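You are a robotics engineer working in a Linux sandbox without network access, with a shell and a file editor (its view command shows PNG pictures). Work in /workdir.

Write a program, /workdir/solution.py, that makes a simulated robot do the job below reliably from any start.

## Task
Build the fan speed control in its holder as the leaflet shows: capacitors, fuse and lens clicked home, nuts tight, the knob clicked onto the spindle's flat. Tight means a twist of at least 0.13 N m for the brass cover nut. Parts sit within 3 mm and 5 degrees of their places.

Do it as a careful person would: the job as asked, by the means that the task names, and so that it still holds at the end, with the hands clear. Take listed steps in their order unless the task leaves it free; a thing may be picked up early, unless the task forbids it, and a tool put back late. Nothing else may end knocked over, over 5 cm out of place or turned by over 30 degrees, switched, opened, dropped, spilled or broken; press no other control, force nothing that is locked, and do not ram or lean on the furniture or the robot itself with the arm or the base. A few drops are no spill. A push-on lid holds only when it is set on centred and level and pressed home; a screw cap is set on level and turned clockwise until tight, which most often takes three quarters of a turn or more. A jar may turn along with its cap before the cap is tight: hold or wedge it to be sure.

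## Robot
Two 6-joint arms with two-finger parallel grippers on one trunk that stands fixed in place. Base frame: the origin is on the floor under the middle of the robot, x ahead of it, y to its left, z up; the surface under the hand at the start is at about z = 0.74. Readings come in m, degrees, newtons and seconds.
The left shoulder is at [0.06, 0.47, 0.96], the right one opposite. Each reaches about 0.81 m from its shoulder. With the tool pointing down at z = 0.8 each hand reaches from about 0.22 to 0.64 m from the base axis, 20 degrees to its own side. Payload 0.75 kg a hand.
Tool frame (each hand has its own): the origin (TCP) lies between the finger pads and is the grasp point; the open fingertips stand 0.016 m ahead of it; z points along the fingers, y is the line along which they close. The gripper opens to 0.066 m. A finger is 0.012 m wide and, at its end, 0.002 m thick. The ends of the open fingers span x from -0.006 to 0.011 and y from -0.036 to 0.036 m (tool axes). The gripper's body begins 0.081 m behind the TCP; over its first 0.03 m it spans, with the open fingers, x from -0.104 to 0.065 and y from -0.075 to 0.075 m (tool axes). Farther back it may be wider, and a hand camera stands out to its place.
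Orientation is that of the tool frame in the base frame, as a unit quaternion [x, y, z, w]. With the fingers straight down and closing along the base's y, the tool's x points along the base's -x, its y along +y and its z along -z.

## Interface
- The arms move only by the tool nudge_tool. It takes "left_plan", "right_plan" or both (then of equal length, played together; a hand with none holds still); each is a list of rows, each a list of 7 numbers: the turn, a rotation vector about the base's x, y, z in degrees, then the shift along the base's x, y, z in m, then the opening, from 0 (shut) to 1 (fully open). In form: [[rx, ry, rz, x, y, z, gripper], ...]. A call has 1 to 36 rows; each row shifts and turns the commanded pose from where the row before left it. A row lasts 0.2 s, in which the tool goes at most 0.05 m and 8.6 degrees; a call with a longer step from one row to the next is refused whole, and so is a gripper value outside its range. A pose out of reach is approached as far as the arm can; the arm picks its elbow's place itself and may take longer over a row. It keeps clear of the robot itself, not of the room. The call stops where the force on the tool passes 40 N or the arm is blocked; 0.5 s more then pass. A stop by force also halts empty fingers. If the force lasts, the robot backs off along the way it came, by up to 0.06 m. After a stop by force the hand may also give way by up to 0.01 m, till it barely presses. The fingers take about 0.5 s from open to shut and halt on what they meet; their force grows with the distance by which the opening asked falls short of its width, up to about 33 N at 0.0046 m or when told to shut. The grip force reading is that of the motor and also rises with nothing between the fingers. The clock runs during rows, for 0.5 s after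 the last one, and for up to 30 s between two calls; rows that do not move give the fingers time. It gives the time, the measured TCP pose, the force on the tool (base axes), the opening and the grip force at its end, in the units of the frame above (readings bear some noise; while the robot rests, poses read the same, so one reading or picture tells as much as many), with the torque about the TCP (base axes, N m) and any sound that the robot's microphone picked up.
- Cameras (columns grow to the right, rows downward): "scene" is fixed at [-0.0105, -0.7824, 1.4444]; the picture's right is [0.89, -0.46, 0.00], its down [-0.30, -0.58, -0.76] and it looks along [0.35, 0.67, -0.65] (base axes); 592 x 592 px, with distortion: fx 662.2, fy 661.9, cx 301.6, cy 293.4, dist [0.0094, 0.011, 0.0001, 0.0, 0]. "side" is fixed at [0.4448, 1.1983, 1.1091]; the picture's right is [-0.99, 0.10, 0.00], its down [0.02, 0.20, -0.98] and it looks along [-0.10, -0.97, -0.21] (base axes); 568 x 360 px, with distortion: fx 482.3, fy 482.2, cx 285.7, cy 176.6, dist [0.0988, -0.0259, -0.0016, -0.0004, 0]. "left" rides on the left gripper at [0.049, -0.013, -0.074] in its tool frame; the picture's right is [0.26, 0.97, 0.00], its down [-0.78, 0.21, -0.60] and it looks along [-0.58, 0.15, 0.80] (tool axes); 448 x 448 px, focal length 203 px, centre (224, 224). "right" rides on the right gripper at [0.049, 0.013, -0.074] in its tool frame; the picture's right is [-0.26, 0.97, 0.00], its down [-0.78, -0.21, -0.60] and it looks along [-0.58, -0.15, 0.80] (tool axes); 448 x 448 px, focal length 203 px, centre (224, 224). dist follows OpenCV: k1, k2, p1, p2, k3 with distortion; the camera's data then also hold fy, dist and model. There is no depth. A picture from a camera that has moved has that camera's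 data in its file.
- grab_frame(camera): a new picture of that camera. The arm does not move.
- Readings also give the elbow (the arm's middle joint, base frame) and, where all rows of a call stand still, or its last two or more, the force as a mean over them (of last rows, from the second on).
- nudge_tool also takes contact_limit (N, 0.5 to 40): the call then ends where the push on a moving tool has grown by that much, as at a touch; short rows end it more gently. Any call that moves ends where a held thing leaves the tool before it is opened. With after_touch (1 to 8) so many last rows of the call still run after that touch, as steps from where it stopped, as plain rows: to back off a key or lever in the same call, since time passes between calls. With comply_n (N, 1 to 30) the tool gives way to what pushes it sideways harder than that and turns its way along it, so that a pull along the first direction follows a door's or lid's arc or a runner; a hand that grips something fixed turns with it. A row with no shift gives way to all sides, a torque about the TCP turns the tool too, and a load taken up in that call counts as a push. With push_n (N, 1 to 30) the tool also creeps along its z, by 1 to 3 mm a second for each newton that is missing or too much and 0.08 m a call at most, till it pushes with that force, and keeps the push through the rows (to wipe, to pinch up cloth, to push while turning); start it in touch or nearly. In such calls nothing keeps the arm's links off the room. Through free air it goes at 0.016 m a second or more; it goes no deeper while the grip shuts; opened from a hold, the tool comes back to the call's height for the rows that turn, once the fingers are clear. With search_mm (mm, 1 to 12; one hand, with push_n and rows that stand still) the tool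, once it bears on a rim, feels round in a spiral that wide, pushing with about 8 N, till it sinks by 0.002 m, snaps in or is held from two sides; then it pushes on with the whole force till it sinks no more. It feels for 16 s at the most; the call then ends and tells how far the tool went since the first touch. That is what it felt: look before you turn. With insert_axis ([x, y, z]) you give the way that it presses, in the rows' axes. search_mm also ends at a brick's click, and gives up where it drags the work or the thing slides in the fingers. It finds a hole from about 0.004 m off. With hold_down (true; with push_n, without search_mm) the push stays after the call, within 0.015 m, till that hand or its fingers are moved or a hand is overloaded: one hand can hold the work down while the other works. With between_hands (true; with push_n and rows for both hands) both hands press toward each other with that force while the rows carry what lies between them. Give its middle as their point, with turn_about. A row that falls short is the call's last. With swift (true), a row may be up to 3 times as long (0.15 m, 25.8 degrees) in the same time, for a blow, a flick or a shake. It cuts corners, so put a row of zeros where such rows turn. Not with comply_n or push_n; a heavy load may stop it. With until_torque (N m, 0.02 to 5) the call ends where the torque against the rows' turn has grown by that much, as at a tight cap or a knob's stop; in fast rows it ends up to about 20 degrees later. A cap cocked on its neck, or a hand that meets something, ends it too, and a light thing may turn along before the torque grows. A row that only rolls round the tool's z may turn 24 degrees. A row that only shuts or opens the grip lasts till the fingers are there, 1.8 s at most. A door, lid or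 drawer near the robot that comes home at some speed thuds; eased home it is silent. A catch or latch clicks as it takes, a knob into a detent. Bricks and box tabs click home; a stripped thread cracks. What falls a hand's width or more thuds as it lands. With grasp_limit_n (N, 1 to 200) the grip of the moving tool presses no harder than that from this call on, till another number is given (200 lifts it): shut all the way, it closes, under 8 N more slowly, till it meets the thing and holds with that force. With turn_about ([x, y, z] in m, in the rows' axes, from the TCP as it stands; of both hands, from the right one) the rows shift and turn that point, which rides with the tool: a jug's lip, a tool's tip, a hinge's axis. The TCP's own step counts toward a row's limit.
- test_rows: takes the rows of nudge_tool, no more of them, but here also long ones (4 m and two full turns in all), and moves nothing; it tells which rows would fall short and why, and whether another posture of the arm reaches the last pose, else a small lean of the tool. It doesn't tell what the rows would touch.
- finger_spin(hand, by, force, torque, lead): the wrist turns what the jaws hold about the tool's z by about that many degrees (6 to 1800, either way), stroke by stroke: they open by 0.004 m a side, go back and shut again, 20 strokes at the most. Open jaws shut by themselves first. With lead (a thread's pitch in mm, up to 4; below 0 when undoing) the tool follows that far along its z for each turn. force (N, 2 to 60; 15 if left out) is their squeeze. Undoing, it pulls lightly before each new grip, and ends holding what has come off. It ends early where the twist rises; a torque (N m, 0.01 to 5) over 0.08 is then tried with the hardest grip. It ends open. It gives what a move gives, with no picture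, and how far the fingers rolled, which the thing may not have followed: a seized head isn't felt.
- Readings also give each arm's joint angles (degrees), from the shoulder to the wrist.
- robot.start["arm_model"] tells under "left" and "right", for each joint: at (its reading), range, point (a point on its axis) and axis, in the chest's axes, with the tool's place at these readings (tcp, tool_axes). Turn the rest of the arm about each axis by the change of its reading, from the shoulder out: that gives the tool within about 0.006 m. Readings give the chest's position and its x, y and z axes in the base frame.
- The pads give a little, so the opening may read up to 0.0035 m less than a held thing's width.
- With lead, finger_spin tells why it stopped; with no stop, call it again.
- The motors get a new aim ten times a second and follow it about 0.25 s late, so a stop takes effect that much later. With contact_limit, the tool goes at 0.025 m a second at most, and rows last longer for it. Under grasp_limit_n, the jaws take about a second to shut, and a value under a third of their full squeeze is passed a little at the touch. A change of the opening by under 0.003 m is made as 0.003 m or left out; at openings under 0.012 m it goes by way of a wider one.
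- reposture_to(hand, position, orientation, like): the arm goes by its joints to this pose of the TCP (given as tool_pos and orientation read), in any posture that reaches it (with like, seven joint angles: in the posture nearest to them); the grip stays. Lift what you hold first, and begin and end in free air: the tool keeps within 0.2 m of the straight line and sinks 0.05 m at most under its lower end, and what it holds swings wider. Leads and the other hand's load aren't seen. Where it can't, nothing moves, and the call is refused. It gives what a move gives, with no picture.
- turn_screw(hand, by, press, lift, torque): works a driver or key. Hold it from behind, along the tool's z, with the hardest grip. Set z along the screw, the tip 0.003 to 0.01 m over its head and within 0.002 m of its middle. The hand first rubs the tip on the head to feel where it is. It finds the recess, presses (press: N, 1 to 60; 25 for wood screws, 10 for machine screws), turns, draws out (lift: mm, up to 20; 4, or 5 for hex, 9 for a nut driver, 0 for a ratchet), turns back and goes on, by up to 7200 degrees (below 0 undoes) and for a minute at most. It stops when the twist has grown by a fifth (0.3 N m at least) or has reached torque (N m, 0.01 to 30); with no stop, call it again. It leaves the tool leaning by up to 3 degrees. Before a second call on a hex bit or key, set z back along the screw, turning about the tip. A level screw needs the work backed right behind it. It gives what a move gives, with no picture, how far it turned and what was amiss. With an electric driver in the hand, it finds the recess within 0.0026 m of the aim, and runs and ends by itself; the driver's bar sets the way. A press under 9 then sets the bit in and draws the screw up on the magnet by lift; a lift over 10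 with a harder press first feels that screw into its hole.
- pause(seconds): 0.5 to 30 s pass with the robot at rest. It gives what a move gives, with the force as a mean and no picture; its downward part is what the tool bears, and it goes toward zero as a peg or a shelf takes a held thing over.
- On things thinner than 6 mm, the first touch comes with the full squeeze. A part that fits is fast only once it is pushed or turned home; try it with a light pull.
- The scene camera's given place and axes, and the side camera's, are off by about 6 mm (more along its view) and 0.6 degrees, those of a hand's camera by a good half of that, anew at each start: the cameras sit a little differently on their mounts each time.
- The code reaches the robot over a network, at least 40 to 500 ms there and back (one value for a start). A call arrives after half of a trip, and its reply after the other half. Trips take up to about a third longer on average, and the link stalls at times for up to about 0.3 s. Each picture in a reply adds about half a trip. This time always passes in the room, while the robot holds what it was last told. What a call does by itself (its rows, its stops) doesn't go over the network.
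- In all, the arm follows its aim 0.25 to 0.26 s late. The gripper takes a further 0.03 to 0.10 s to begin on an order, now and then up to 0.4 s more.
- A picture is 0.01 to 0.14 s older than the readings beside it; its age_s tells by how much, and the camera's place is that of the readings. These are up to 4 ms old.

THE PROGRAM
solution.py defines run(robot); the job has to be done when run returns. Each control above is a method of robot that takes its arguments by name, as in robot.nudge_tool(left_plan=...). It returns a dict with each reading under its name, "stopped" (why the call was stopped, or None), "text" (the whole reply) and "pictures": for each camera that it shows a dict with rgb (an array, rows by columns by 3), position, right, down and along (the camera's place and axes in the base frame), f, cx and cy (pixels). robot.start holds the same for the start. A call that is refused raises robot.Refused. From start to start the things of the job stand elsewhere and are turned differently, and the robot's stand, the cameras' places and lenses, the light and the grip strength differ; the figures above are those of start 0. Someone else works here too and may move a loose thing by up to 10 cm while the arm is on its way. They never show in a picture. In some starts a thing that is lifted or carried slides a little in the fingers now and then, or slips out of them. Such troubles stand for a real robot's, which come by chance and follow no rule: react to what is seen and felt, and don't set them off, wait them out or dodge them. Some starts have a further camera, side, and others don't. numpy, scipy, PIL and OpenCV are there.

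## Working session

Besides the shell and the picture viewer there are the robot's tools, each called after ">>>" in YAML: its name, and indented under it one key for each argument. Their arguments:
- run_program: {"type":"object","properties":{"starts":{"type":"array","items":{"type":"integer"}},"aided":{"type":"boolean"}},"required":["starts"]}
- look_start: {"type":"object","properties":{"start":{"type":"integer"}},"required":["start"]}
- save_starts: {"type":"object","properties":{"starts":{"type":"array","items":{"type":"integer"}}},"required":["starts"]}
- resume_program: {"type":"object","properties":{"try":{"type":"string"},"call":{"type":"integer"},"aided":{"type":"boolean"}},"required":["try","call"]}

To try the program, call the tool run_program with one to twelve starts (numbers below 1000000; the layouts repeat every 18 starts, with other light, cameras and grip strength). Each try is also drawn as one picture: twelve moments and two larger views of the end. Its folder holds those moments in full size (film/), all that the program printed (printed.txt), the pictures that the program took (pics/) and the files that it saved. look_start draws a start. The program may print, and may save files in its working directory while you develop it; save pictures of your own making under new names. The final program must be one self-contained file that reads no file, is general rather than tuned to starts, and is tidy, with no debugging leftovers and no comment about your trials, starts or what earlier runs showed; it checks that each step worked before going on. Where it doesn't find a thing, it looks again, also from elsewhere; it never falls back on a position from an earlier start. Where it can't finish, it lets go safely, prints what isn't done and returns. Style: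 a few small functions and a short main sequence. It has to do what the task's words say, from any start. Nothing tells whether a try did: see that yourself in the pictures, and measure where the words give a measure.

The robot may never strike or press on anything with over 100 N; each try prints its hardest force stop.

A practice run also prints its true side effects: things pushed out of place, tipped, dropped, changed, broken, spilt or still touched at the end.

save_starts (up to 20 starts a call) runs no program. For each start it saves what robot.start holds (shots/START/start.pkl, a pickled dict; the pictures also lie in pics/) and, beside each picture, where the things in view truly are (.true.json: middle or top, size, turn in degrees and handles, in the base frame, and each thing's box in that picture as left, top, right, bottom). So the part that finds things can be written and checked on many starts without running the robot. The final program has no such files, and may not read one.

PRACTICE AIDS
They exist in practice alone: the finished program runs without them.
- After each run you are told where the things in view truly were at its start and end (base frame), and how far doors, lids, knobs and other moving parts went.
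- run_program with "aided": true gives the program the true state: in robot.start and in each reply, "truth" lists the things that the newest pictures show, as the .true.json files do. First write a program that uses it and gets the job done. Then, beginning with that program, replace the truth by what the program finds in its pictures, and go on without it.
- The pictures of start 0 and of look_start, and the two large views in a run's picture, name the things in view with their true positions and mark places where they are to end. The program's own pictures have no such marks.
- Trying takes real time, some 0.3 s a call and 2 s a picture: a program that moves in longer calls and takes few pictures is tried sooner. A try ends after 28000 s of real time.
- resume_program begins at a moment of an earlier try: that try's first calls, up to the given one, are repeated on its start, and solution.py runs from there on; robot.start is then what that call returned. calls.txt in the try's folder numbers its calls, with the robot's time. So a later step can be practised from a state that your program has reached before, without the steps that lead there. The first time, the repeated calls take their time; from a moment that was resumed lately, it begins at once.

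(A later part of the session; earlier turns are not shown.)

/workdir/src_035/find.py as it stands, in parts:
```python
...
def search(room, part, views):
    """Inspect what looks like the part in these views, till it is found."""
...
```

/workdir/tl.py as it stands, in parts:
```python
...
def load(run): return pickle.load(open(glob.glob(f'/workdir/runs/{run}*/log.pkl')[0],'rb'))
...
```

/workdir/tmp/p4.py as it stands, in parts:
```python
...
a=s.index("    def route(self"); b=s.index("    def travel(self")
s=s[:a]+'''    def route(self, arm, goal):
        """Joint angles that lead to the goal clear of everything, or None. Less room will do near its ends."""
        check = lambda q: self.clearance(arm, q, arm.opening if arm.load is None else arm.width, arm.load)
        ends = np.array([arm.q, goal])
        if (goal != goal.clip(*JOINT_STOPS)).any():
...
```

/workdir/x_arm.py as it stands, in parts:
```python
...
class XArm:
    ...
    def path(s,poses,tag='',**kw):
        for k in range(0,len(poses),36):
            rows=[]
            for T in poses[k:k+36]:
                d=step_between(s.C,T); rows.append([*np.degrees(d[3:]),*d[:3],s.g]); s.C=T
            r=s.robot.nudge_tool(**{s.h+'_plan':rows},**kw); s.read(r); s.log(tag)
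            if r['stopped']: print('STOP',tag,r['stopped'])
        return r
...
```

View /workdir/tmp/a.png

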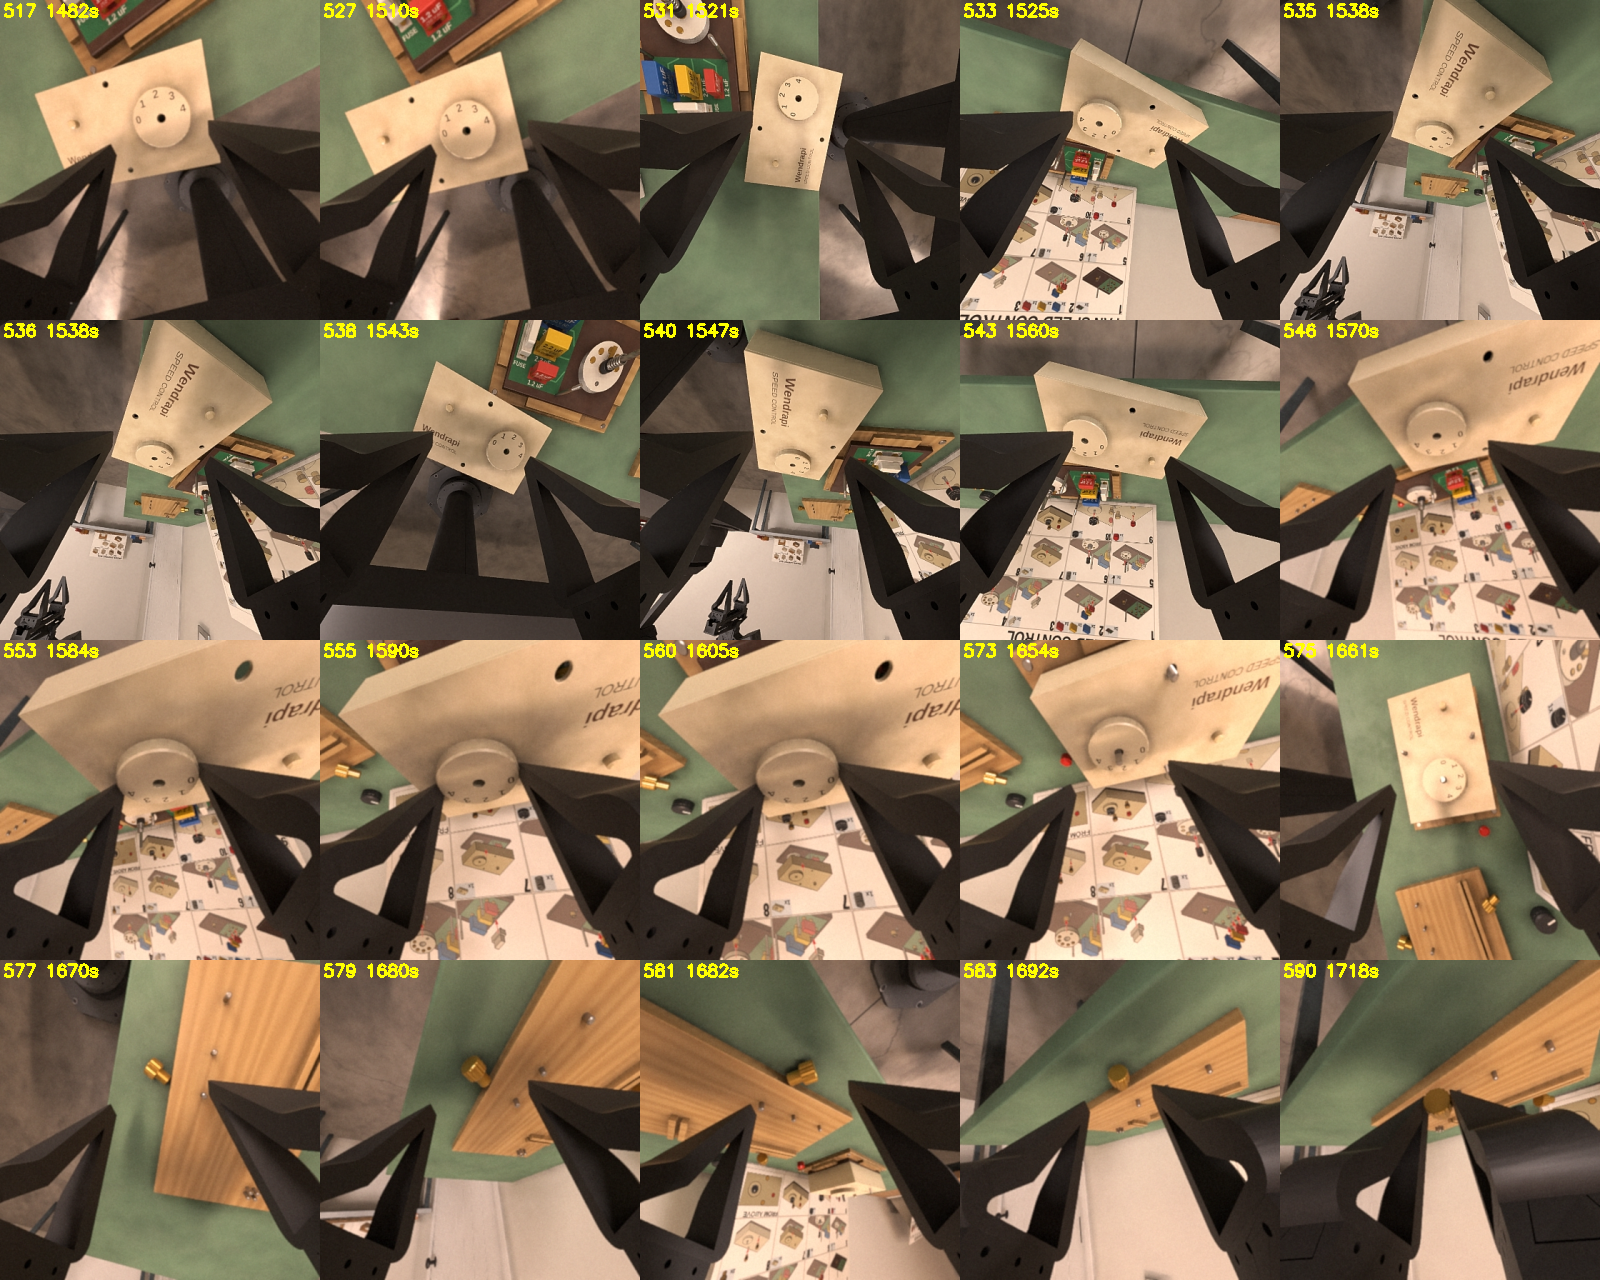

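```bash
cd /workdir; sed -n 515,548p runs/035_start120/calls.txt | while read n t s c; do f=$(ls runs/035_start120/pics/${n}_*.json 2>/dev/null); if [ -n "$f" ]; then python -c "
import json,sys
d=json.load(open('$f')); print($n,$t,'$f'.split('_')[-1],[round(x,3) for x in d['position']],[round(x,2) for x in d['along']])"; else echo $n $t $c; fi; done; cat runs/035_start120/pics/535_*.json | head -c 600
```

```text
515 1475.9 nudge_tool
516 1476.3 grab_frame
517 1481.8 right.json [0.412, -0.038, 0.925] [-0.17, 0.19, -0.97]
518 1482.1 grab_frame
519 1486.2 nudge_tool
520 1486.5 grab_frame
521 1489.7 nudge_tool
522 1490.1 grab_frame
523 1496.7 nudge_tool
524 1497.0 grab_frame
525 1507.1 nudge_tool
526 1507.5 grab_frame
527 1509.9 right.json [0.428, -0.042, 0.923] [-0.18, 0.19, -0.96]
528 1512.6 nudge_tool
529 1516.1 nudge_tool
530 1519.6 nudge_tool
531 1521.3 left.json [0.448, 0.03, 0.983] [-0.05, 0.17, -0.98]
532 1524.6 nudge_tool
533 1525.0 left.json [0.3, -0.006, 0.919] [0.82, 0.1, -0.56]
534 1533.5 nudge_tool
535 1537.6 left.json [0.409, 0.159, 0.899] [0.16, -0.88, -0.45]
536 1538.0 left.json [0.409, 0.16, 0.899] [0.16, -0.88, -0.45]
537 1540.0 nudge_tool
538 1542.7 left.json [0.444, 0.041, 0.987] [-0.27, -0.13, -0.95]
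539 1546.2 nudge_tool
540 1546.6 left.json [0.457, 0.173, 0.898] [-0.07, -0.88, -0.46]
541 1552.2 nudge_tool
542 1554.5 nudge_tool
543 1560.2 left.json [0.31, 0.042, 0.918] [0.82, -0.11, -0.56]
544 1562.4 nudge_tool
545 1568.1 nudge_tool
546 1570.4 right.json [0.35, 0.021, 0.889] [0.78, -0.36, -0.52]
547 1572.7 nudge_tool
548 1575.0 nudge_tool
{"position": [0.4095, 0.1593, 0.8989], "right": [0.9784, 0.2001, -0.0519], "down": [0.135, -0.4287, 0.8933], "along": [0.1566, -0.881, -0.4464], "f": 203.0, "cx": 224.0, "cy": 224.0, "age_s": 0.027}
```

```bash
cd /workdir; python - <<'E'
import glob,os
L=[l.split() for l in open('runs/035_start120/calls.txt')]
g=[int(l[0]) for l in L if l[3]=='grab_frame']
p=sorted(int(os.path.basename(f).split('_')[0]) for f in glob.glob('runs/035_start120/pics/*.png'))
print(len(g),len(p),g[:12],p[:16],g[-5:],p[-5:])
prev=0; out=''
for l in L:
    t=float(l[1])
    if 1500<t<2330: out+=('\n%s %.0f G '%(l[0],t) if l[3]=='grab_frame' else '%.1f '%(t-prev))
    prev=t
print(out)
E
```

```text
272 276 [4, 6, 7, 9, 11, 13, 15, 18, 20, 22, 24, 26] [0, 0, 0, 0, 5, 7, 9, 12, 15, 18, 21, 25, 28, 30, 33, 35] [1162, 1167, 1180, 1182, 1184] [1234, 1239, 1252, 1254, 1256]
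10.1 
526 1508 G 2.4 2.7 3.5 3.5 1.7 3.3 
533 1525 G 8.5 4.1 
536 1538 G 2.0 2.7 3.5 
540 1547 G 5.6 2.3 5.7 2.2 5.7 2.3 2.3 2.3 1.7 2.5 
551 1580 G 3.8 
553 1584 G 5.6 
555 1590 G 2.5 2.6 3.5 3.5 3.5 1.7 7.3 2.5 6.7 
565 1624 G 2.0 7.5 2.1 6.7 
570 1642 G 1.9 7.3 2.6 6.6 
575 1661 G 1.9 7.3 2.6 6.7 
580 1680 G 1.9 7.4 2.6 6.9 
585 1699 G 2.0 7.4 2.2 6.8 
590 1718 G 2.0 7.3 2.5 6.9 
595 1737 G 2.0 7.5 2.5 6.9 
600 1757 G 2.0 7.3 2.6 6.8 
605 1776 G 2.0 7.3 2.0 6.9 
610 1794 G 2.0 7.3 2.5 6.9 
615 1813 G 2.0 7.3 2.5 6.9 
620 1832 G 2.0 7.3 2.5 6.9 
625 1852 G 2.1 7.3 2.5 6.9 
630 1871 G 2.0 7.3 2.5 6.9 
635 1890 G 2.0 7.3 2.3 6.9 
640 1909 G 2.0 7.3 2.3 6.9 
645 1928 G 1.9 7.3 2.2 6.8 
650 1946 G 2.8 3.5 
653 1953 G 2.4 2.7 3.5 3.5 3.5 3.5 3.5 1.5 1.4 1.3 1.3 1.2 1.5 1.5 3.3 
669 1989 G 1.8 2.6 3.5 3.5 3.5 3.4 3.5 1.5 1.3 1.3 1.3 1.3 1.5 1.5 3.3 
685 2024 G 1.8 2.7 3.5 3.5 3.4 3.5 3.6 1.6 1.3 1.3 1.3 1.3 2.5 1.5 3.3 
701 2061 G 1.7 2.7 3.5 3.5 3.6 3.4 3.6 1.1 2.1 2.5 5.9 
713 2095 G 6.0 
715 2101 G 6.1 
717 2108 G 7.3 
719 2115 G 2.4 2.7 3.5 3.5 1.5 1.3 1.4 1.3 1.3 1.4 1.5 3.1 
732 2140 G 1.8 2.7 3.5 3.5 1.5 1.3 1.3 1.2 1.3 1.5 1.6 3.1 
745 2165 G 1.9 2.7 3.5 3.5 3.5 3.5 3.5 1.7 1.3 1.3 1.3 1.4 2.6 1.5 3.0 
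761 2202 G 1.8 2.7 3.5 3.5 3.5 3.5 3.5 1.7 1.2 1.5 1.3 1.3 2.1 1.5 
776 2235 G 2.9 6.3 
779 2244 G 4.7 
781 2249 G 5.0 
783 2255 G 4.2 
785 2259 G 2.5 2.6 3.5 3.5 3.5 3.5 1.7 2.4 
794 2283 G 8.8 2.4 
797 2294 G 2.0 2.8 3.4 
801 2303 G 5.7 2.4 5.7 2.4 5.6 2.3 2.3 
```

```bash
cd /workdir; for r in runs/033_start* runs/032_start*; do echo -n "${r#runs/}: "; grep -E " turn | square |done knob|carry knob" $r/printed.txt | python -c "
import sys,re
out=''
for l in sys.stdin:
    w=l.split()
    if w[1]=='turn':
        v=re.search(r'\[(.*?)\]',l).group(1).split(); sh=float(l.split('[')[0].split()[-1]); out+=' %s%.1f'%(w[2][0]+w[3][0]+':',float(v[5]))+('' if sh>.5 else '?')
    elif w[1]=='square': out+=' |SQ %s|'%w[3]
    elif w[1]=='carry': out+=' ||'
print(out)"; done
```

```text
033_start72:  sr:-1.5 sr:-0.9 sl:-1.8 || kr:-2.2 kr:-2.1 kl:-3.9
033_start73:  sr:2.1 sr:2.3 sl:0.8 || sr:1.9 sr:1.3 sl:0.9 || kr:2.6 kr:3.8 kl:1.0 |SQ 2.63| kr:-0.1 kr:0.8 kl:-1.4
033_start75:  sr:-1.0 sr:-1.2 sl:-2.9 || kr:0.1 kr:-0.7 kl:-1.9
033_start76:  sr:-2.6 sr:-2.6 sl:-3.0 |SQ -2.61| sr:-0.1 sr:1.3 sl:-0.3 || kr:0.2 kr:0.6 kl:-0.8
033_start79:  sr:-0.5 sr:-0.2 sr:-1.0 || kr:-0.2 kr:0.4 kl:-3.3 kl:-2.4
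033_start80:  sr:-3.1 sr:-3.5 sr:-3.5 |SQ -3.47| sr:2.6 sr:1.6 sr:2.0 || kr:-1.2 kr:-1.1 kl:-3.9 kl:-4.6 |SQ -2.56| kr:1.6 kr:1.6 kl:0.1
033_start81:  sl:-3.2 sl:-3.3 sl:-2.6 |SQ -3.25| sl:-32.8 sl:1.0 sl:1.2 sl:0.4 || sl:0.3 sl:1.1 sl:1.0 || kr:1.4 kr:2.6 kl:0.1
033_start82:  sr:0.1 sr:-1.4 sr:-0.1 || kr:2.2 kr:2.3 kr:3.2 |SQ 2.34| kr:-0.1 kr:-0.1 kr:2.1
033_start85: 
033_start89: 
033_start97:  sr:0.3 sr:0.6 sr:0.1 || kr:0.3 kr:1.8 kl:-0.7
033_start99:  sl:-2.3 sl:-14.0 sl:-3.4 sl:-26.5 |SQ -8.66| sl:6.5 sl:-25.6 sl:5.8 sl:4.8 |SQ 5.32| sl:2.6 sl:-28.9 sl:3.0 sl:2.3 |SQ 2.42| sl:-36.1 sl:-22.9 sl:-0.6 sl:-23.1 |SQ -23.03| sl:25.7 sl:-26.6 sl:25.1 sl:24.5 |SQ 24.78| sl:1.5 sl:-0.9 sl:3.1 || sl:1.4 sl:-0.3 sl:1.4 || kr:5.1 kr:1.0 kl:1.4 kl:0.7
032_start55:  sr:-2.9 sr:-2.2 sl:-41.1 sl:-3.5 |SQ -3.22| sr:1.3 sr:1.4 sl:1.0 || sr:2.0 sr:1.9 sl:0.6 || kr:3.0 kr:3.2 kl:0.1 kl:-0.6
032_start56:  sr:-30.1 sr:0.3 sl:-0.8 sl:-1.6 || kr:0.2 kr:-0.8 kl:-2.3
032_start59:  sr:-3.0 sr:-3.0 sr:-3.1 |SQ -3.03| sr:0.6 sr:0.4 sr:0.2 || kr:-3.5 kr:-4.2 kl:-6.6 |SQ -4.19| kr:1.0 kr:0.4 kl:-2.2 kl:-1.6
032_start60:  sr:-1.4 sr:-0.9 sr:-1.3 || kr:-1.4 kr:-1.6 kl:-5.0 kl:-3.8 |SQ -2.71| kr:2.4 kr:1.4 kl:-0.7
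032_start61: 
032_start65:  sr:1.6 sr:2.8 sr:2.2 || kr:2.4 kr:2.0 kl:-1.1 kl:-0.6
032_start66:  sr:0.7 sr:2.2 sr:1.6 || kr:1.4 kr:1.8 kr:1.1
032_start67:  sr:3.5 sr:3.4 sr:2.1 |SQ 3.41| sr:-0.1 sr:-0.5 sr:-1.9 || sr:0.6 sr:-0.1 sr:-1.5 || kr:1.5 kr:1.5 kr:2.0
032_start68:  sr:-3.3 sr:-2.9 sr:-3.3 |SQ -3.27| sr:0.7 sr:1.0 sr:1.4 || kr:0.8 kr:1.4 kr:0.1
032_start69:  sr:-5.0 sr:-4.0 sl:-42.0 sl:-4.3 |SQ -4.61| sr:-8.6 sr:1.8 sl:0.1 sl:-32.2 sr:2.5 || kr:0.2 kr:1.1 kl:-0.4
032_start70:  sr:-1.2 sr:-0.4 sr:-1.1 || kr:-0.8 kr:-0.8 kl:-2.3
032_start71:  sr:1.0 sr:0.8 sr:-0.8 || kr:-3.0 kr:-2.2 kr:-2.9 |SQ -2.89| kr:-0.3 kr:0.0 kr:0.8
```

```bash
cd /workdir; cat > tmp/g1.py <<'E'
import sys,glob,cv2,numpy as np,os,json
run,t0,t1=sys.argv[1],float(sys.argv[2]),float(sys.argv[3]); step=int(sys.argv[4]) if len(sys.argv)>4 else 1
L=[l.split() for l in open(f'runs/{run}/calls.txt')]
G=[(int(l[0]),float(l[1])) for l in L if l[3]=='grab_frame']
fs=[f for n,f in sorted((int(os.path.basename(f).split('_')[0]),f) for f in glob.glob(f'runs/{run}/pics/*.png')) if n>0]
assert len(fs)==len(G)
sel=[(n,t,f) for (n,t),f in zip(G,fs) if t0<=t<=t1][::step][:20]
ims=[]
for n,t,f in sel:
    im=cv2.resize(cv2.imread(f),(320,320),interpolation=cv2.INTER_AREA); cv2.putText(im,'%d %.0fs %s'%(n,t,f.split('_')[-1][0]),(3,16),0,.55,(0,255,255),2); ims.append(im)
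while len(ims)%5: ims.append(0*ims[0])
cv2.imwrite('tmp/a.png',np.concatenate([np.concatenate(ims[k:k+5],1) for k in range(0,len(ims),5)]))
prev=0; out=''; pos=dict(zip([n for n,t in G],fs))
for l in L:
    t=float(l[1])
    if t0<=t<=(sel[-1][1]+20): out+=('\n%s %.0f G %s '%(l[0],t,np.round(json.load(open(pos[int(l[0])][:-3]+'json'))['position'],3)) if l[3]=='grab_frame' else '%.1f '%(t-prev))
    prev=t
print(out)
E
./py tmp/g1.py 035_start120 1190 1400
```

```text
2.3 2.3 2.2 2.3 2.3 2.3 2.3 2.3 2.5 2.5 
425 1212 G [ 0.542 -0.13   0.921] 6.8 
427 1219 G [ 0.528 -0.21   0.864] 
428 1220 G [ 0.528 -0.21   0.864] 4.9 6.5 
431 1232 G [0.542 0.196 0.983] 4.6 
433 1237 G [0.555 0.346 0.895] 6.3 
435 1244 G [0.433 0.142 0.898] 12.4 1.1 
438 1257 G [0.558 0.166 0.93 ] 2.4 2.7 3.5 3.5 1.7 2.5 
445 1274 G [0.575 0.166 0.919] 6.6 1.5 2.7 3.5 4.1 1.7 2.5 
453 1297 G [ 0.408 -0.017  0.928] 2.1 
455 1300 G [0.397 0.024 0.983] 4.6 
457 1304 G [0.484 0.146 0.898] 6.7 
459 1312 G [ 0.275 -0.008  0.9  ] 8.0 6.9 
462 1327 G [ 0.412 -0.038  0.925] 2.4 2.7 3.5 3.5 3.5 3.5 1.8 2.8 2.5 
472 1354 G [ 0.428 -0.042  0.923] 1.7 6.9 4.9 
476 1367 G [0.448 0.03  0.982] 4.8 
478 1372 G [ 0.3   -0.006  0.919] 5.5 
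480 1378 G [0.41  0.159 0.899] 
481 1383 G [0.409 0.16  0.899] 5.1 
483 1389 G [0.444 0.041 0.987] 5.0 
485 1394 G [0.457 0.173 0.898] 5.5 
487 1400 G [0.31  0.042 0.918] 6.8 5.1 
490 1412 G [0.35  0.021 0.889] 
```

View /workdir/tmp/a.png

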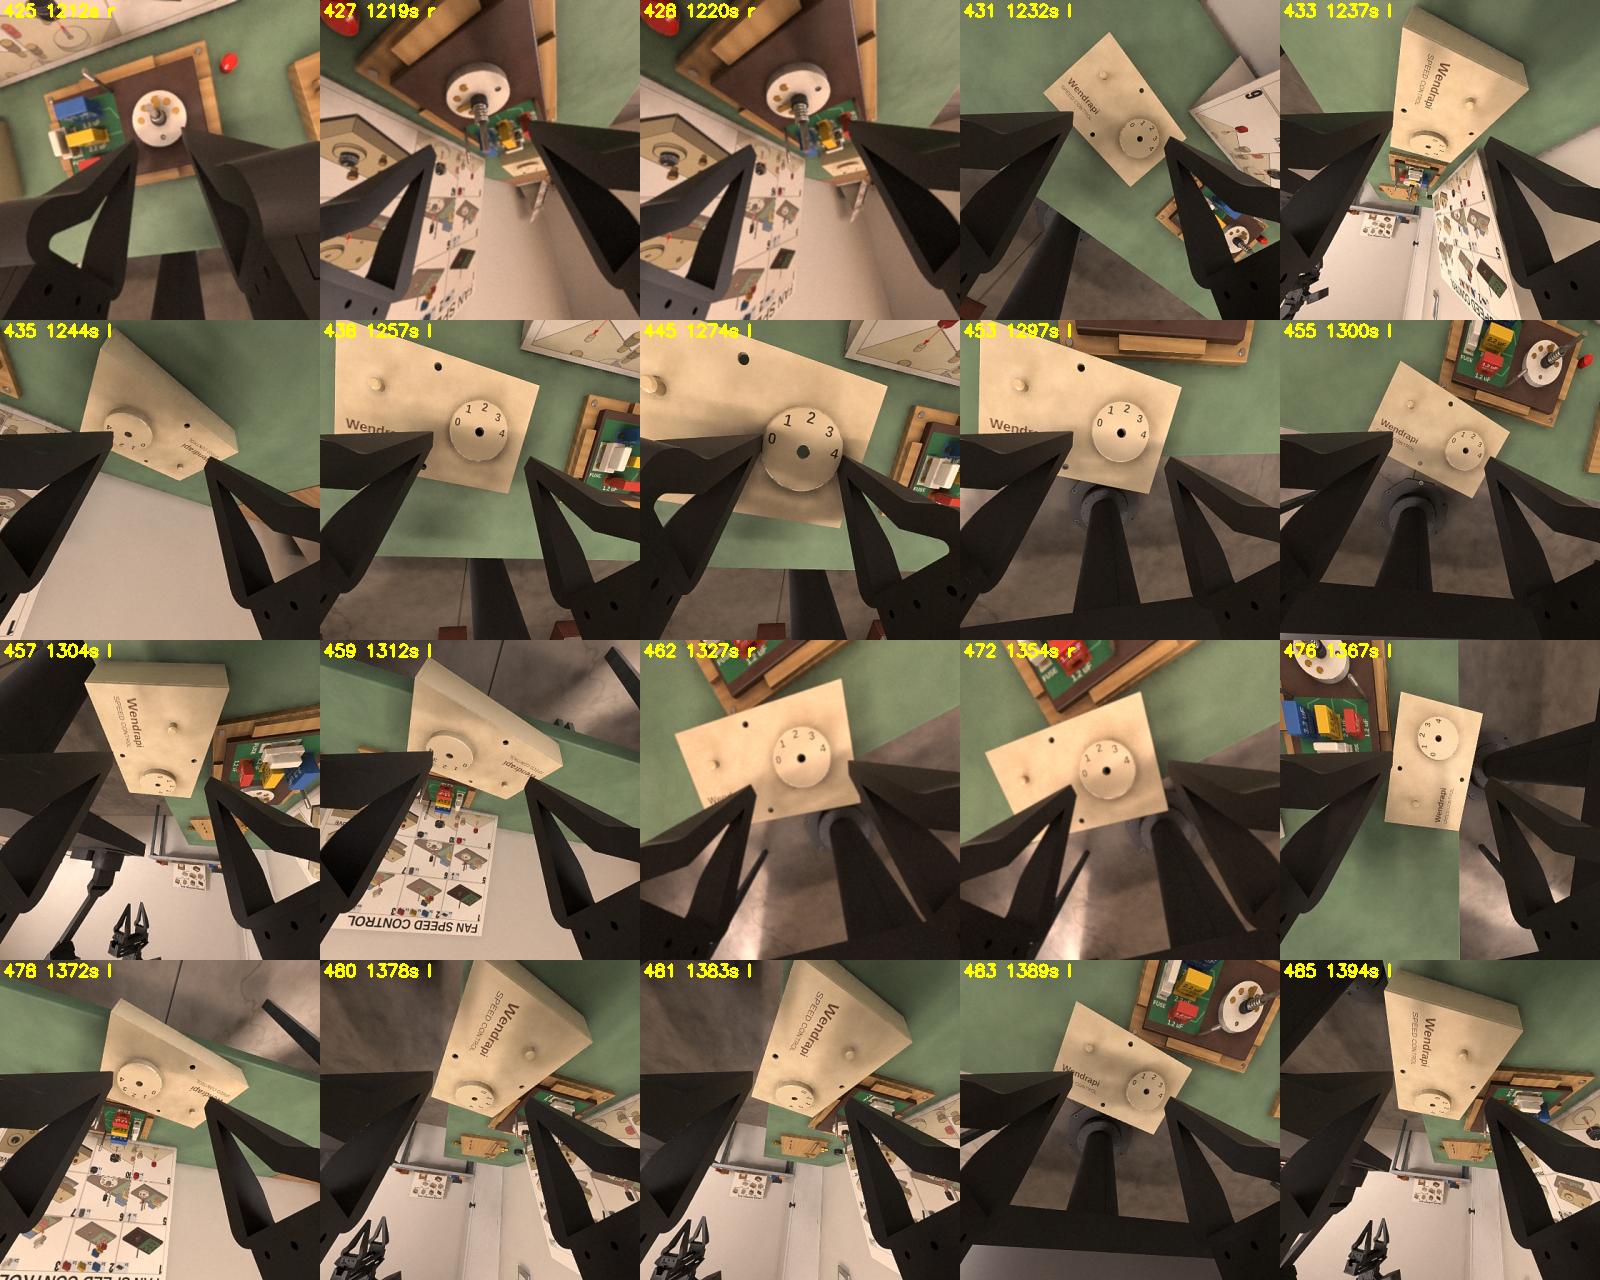

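```bash
cd /workdir; cat runs/033_start*/printed.txt runs/032_start*/printed.txt | grep " approach " | python -c "
import sys,collections
D=collections.defaultdict(list)
for l in sys.stdin:
    w=l.split('[')[0].split(); D[' '.join(w[2:-1])].append(float(w[-1]))
for k,v in D.items(): v=sorted(v); print(k,len(v),v[:7],v[len(v)//2])"; ./py tmp/g1.py 035_start108 1130 1400
```

```text
blue capacitor 45 [0.56, 0.57, 0.63, 0.64, 0.65, 0.69, 0.71] 0.77
yellow capacitor 61 [0.11, 0.39, 0.61, 0.64, 0.65, 0.65, 0.65] 0.76
red capacitor 36 [0.68, 0.7, 0.71, 0.71, 0.72, 0.72, 0.72] 0.77
fuse 59 [0.09, 0.38, 0.52, 0.6, 0.63, 0.63, 0.64] 0.74
contact disc 29 [0.65, 0.77, 0.78, 0.78, 0.78, 0.8, 0.8] 0.84
spindle 28 [0.5, 0.61, 0.61, 0.61, 0.61, 0.61, 0.63] 0.68
spring 25 [0.54, 0.54, 0.6, 0.63, 0.64, 0.64, 0.66] 0.69
cover 39 [0.38, 0.59, 0.68, 0.69, 0.7, 0.72, 0.72] 0.77
near nut 29 [0.47, 0.5, 0.53, 0.53, 0.55, 0.56, 0.57] 0.63
far nut 30 [0.46, 0.53, 0.54, 0.55, 0.56, 0.58, 0.58] 0.62
lens 28 [0.58, 0.61, 0.67, 0.68, 0.68, 0.69, 0.69] 0.72
knob 26 [0.44, 0.53, 0.56, 0.58, 0.58, 0.59, 0.59] 0.64
1.8 2.2 
420 1133 G [0.43  0.065 0.898] 2.6 
422 1136 G [0.356 0.123 0.908] 3.1 
424 1139 G [0.268 0.057 0.855] 3.9 
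426 1143 G [0.262 0.165 0.857] 6.0 5.2 
429 1154 G [0.345 0.097 0.888] 2.0 2.4 3.2 1.4 2.3 
435 1166 G [0.345 0.115 0.881] 8.2 5.8 
438 1180 G [ 0.412 -0.125  0.902] 2.2 2.4 3.2 3.2 
443 1191 G [ 0.413 -0.125  0.879] 5.3 2.0 2.0 2.1 2.0 2.1 2.2 2.2 
452 1211 G [ 0.404 -0.109  0.91 ] 2.8 
454 1214 G [ 0.454 -0.184  0.882] 
455 1214 G [ 0.454 -0.184  0.882] 2.5 
457 1217 G [ 0.306 -0.288  0.936] 2.7 
459 1220 G [ 0.287 -0.205  0.894] 6.3 
461 1226 G [ 0.397 -0.29   0.895] 4.4 
463 1231 G [ 0.344 -0.258  0.918] 2.0 2.4 3.2 1.4 2.3 
469 1242 G [ 0.322 -0.264  0.912] 8.1 2.0 
472 1252 G [ 0.416 -0.123  0.915] 1.7 2.4 3.2 3.2 
477 1263 G [ 0.416 -0.126  0.893] 5.3 2.0 2.0 2.0 2.0 2.0 1.9 2.2 
486 1282 G [ 0.393 -0.121  0.924] 2.7 
488 1285 G [ 0.479 -0.135  0.911] 
489 1286 G [ 0.479 -0.135  0.911] 4.3 
491 1290 G [ 0.464 -0.474  0.884] 7.1 
493 1298 G [ 0.449 -0.401  0.853] 3.9 
495 1302 G [ 0.521 -0.408  0.844] 
```

View /workdir/tmp/a.png

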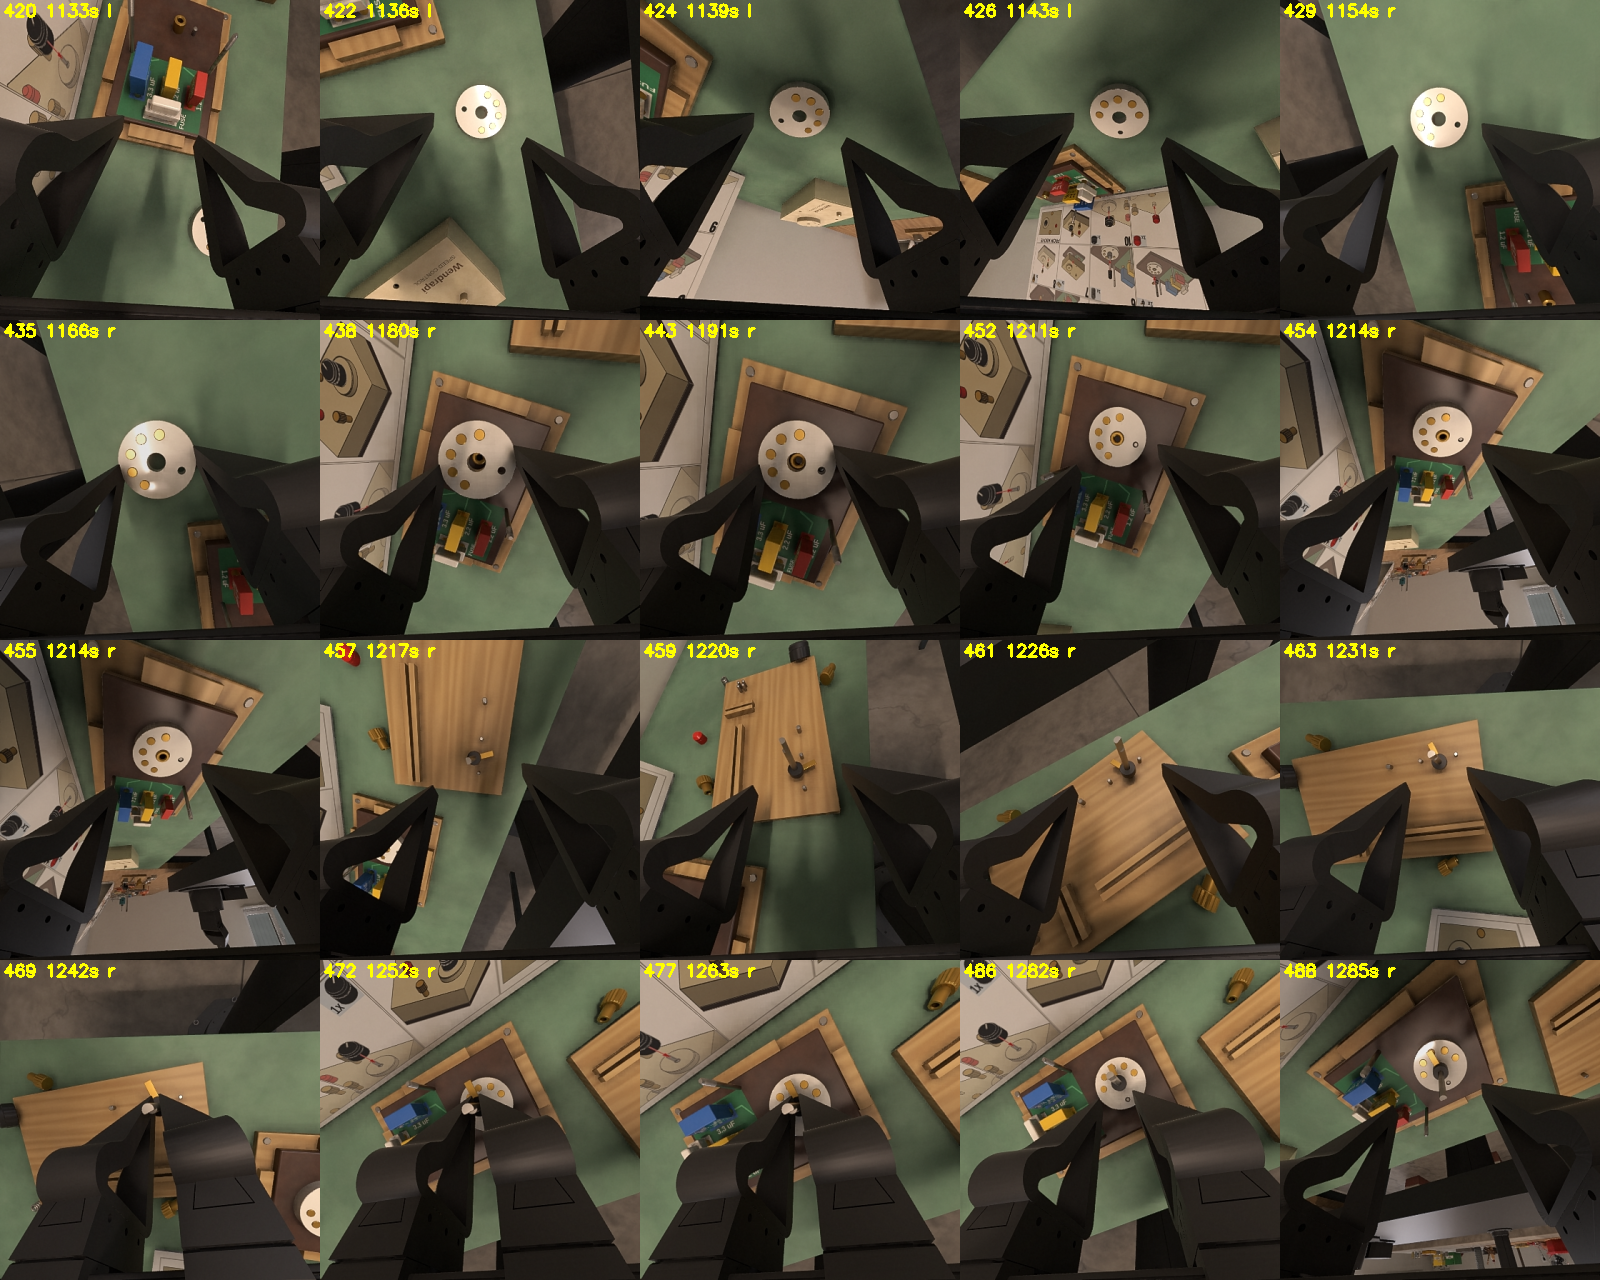

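```bash
cd /workdir; ./py tmp/g1.py 035_start108 1370 1640; grep -h -B3 -A8 "approach cover 0.38\|approach fuse 0.38\|approach yellow capacitor 0.39\|approach knob 0.44\|nut 0.4[67] " runs/03[23]_start*/printed.txt | cut -c1-130 | grep -v "stroke" | head -70
```

```text
4.8 
525 1374 G [ 0.345 -0.108  0.884] 
526 1374 G [ 0.345 -0.108  0.884] 4.6 3.9 
529 1383 G [0.452 0.31  0.98 ] 3.0 
531 1386 G [0.452 0.441 0.897] 4.9 
533 1391 G [0.403 0.213 0.927] 4.3 
535 1395 G [0.486 0.272 0.922] 2.0 2.4 3.3 3.2 3.2 3.2 1.6 1.6 2.2 
545 1418 G [0.492 0.3   0.924] 1.3 1.8 
548 1421 G [0.454 0.313 0.98 ] 3.0 
550 1424 G [0.489 0.442 0.896] 4.9 
552 1430 G [0.404 0.214 0.93 ] 6.3 
554 1436 G [0.457 0.328 0.979] 2.9 
556 1439 G [0.495 0.469 0.918] 3.3 
558 1442 G [0.364 0.435 0.896] 11.7 
560 1454 G [0.545 0.338 0.913] 2.1 2.4 3.2 3.2 1.4 2.2 
567 1469 G [0.547 0.333 0.904] 9.0 5.6 1.3 2.4 3.2 3.8 1.8 2.2 
576 1498 G [0.218 0.022 0.916] 2.0 
578 1500 G [0.238 0.04  0.973] 4.0 
580 1504 G [0.37  0.109 0.922] 5.7 
582 1510 G [0.209 0.141 0.915] 6.9 4.5 
585 1522 G [0.232 0.038 0.917] 2.0 2.4 3.2 3.2 3.2 3.3 1.4 
 1396 neighbour tray 0.52 316.18 [ 2.47  0.9  -0.07 -0.   -0.   -0.07]
 1396 off near nut 132.21 -60.42 90.08
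 1396 carry near nut right 17.6 h120 t30 low h-1 t60 top True
 1403 approach near nut 0.47 [-0.06  0.   -0.12  0.    0.   -0.03]
 1412 gripped 16.2 17.6
 1414 load near nut 1 [0.48 0.49 0.51] [-0.21  0.05 -0.11  0.04  0.    0.03]
 1422 load near nut 0 [0.55 0.59 0.71] [ 0. -0.  0. -0. -0.  0.]
 1422 assembly 0.75 [ 1.53 -1.23  0.09 -0.02 -0.02 -0.49]
--
 2589 inspect knob 3 0.53 0.61
 2589 neighbour tray 0.49 734.98 [ 0.03 -0.9  -0.05 -0.    0.   -0.15]
 2589 carry knob right 31.4 h-118 t6 low h129 t38 top True
 2599 approach knob 0.44 [ 0.68  0.18 -0.19 -0.01 -0.01 -1.2 ]
 2612 gripped 30.7 31.4
 2614 load knob 1 [0.33 0.37 0.44] [ 0.16 -0.3   0.08 -0.18  0.    0.07]
 2614 pointing -0.08 -131.72 None None
 2628 load knob 0 [0.39 0.4  0.56] [-0.  0. -0.  0.  0.  0.]
 2628 pointing 5.69 5.23 None None
--
  816 put [ 0.29 -0.14  0.24  0.23  0.08  0.35]
  833 inspect fuse 3 0.62 0.71
  833 carry fuse left 25.6 h-88 t53 low h-89 t38 top True
  847 approach fuse 0.38 [-0.43  0.08  0.04 -0.01 -0.    0.59]
  856 gripped 25.0 25.6
  859 load fuse 1 [0.26 0.48 0.55] [ 1.99  0.09  1.05 -0.06  0.    0.07]
  871 load fuse 0 [0.57 0.62 0.67] [ 0.  0.  0.  0. -0.  0.]
  871 assembly 0.64 [ 0.31 -0.6  -0.39  0.03 -0.03  0.31]
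--
 1916 inspect far nut 3 0.55 0.7
 1916 off far nut 264.2 -60.41 90.13
 1916 carry far nut left 17.6 h-91 t38 low h-90 t52 top True
 1922 approach far nut 0.46 [-0.03  1.22 -0.27 -0.    0.    0.13]
 1931 gripped 16.2 17.6
 1934 load far nut 1 [0.51 0.51 0.63] [ 0.01  0.09  0.01  0.02  0.   -0.  ]
 1946 load far nut 0 [0.47 0.49 0.62] [-0. -0. -0. -0.  0. -0.]
 1946 assembly 0.73 [ 0.07 -0.48  0.22 -0.02  0.02 -0.24]
--
  496 find yellow capacitor [(0.64, 0.76)]
  520 inspect yellow capacitor 3 0.59 0.96
  520 carry yellow capacitor right 20.9 h61 t37 top h-0 t52 low False
  538 approach yellow capacitor 0.39 [-2.4   1.69 -0.06  0.    0.   -3.53]
  561 gripped 28.4 20.9
Setback: the fingers missed the yellow capacitor.
  563 SETBACK the fingers missed the yellow capacitor
--
 1599 inspect cover 3 0.44 0.57
 1599 off cover 246.58 -19.36 90.07
 1599 carry cover left 53.6 h-110 t45 top h-20 t45 top True
 1608 approach cover 0.38 [-2.55  0.42 -0.23  0.01 -0.01  0.04]
 1618 gripped 51.6 53.6
 1620 load cover 1 [0.12 0.44 0.54] [ 4.4  -0.73  3.11 -2.33 -0.02  2.05]
 1651 load cover 0 [0.37 0.43 0.48] [-0.01  0.   -0.    0.   -0.   -0.  ]
 1651 assembly 0.0 [0. 0. 0. 0. 0. 0.]
```

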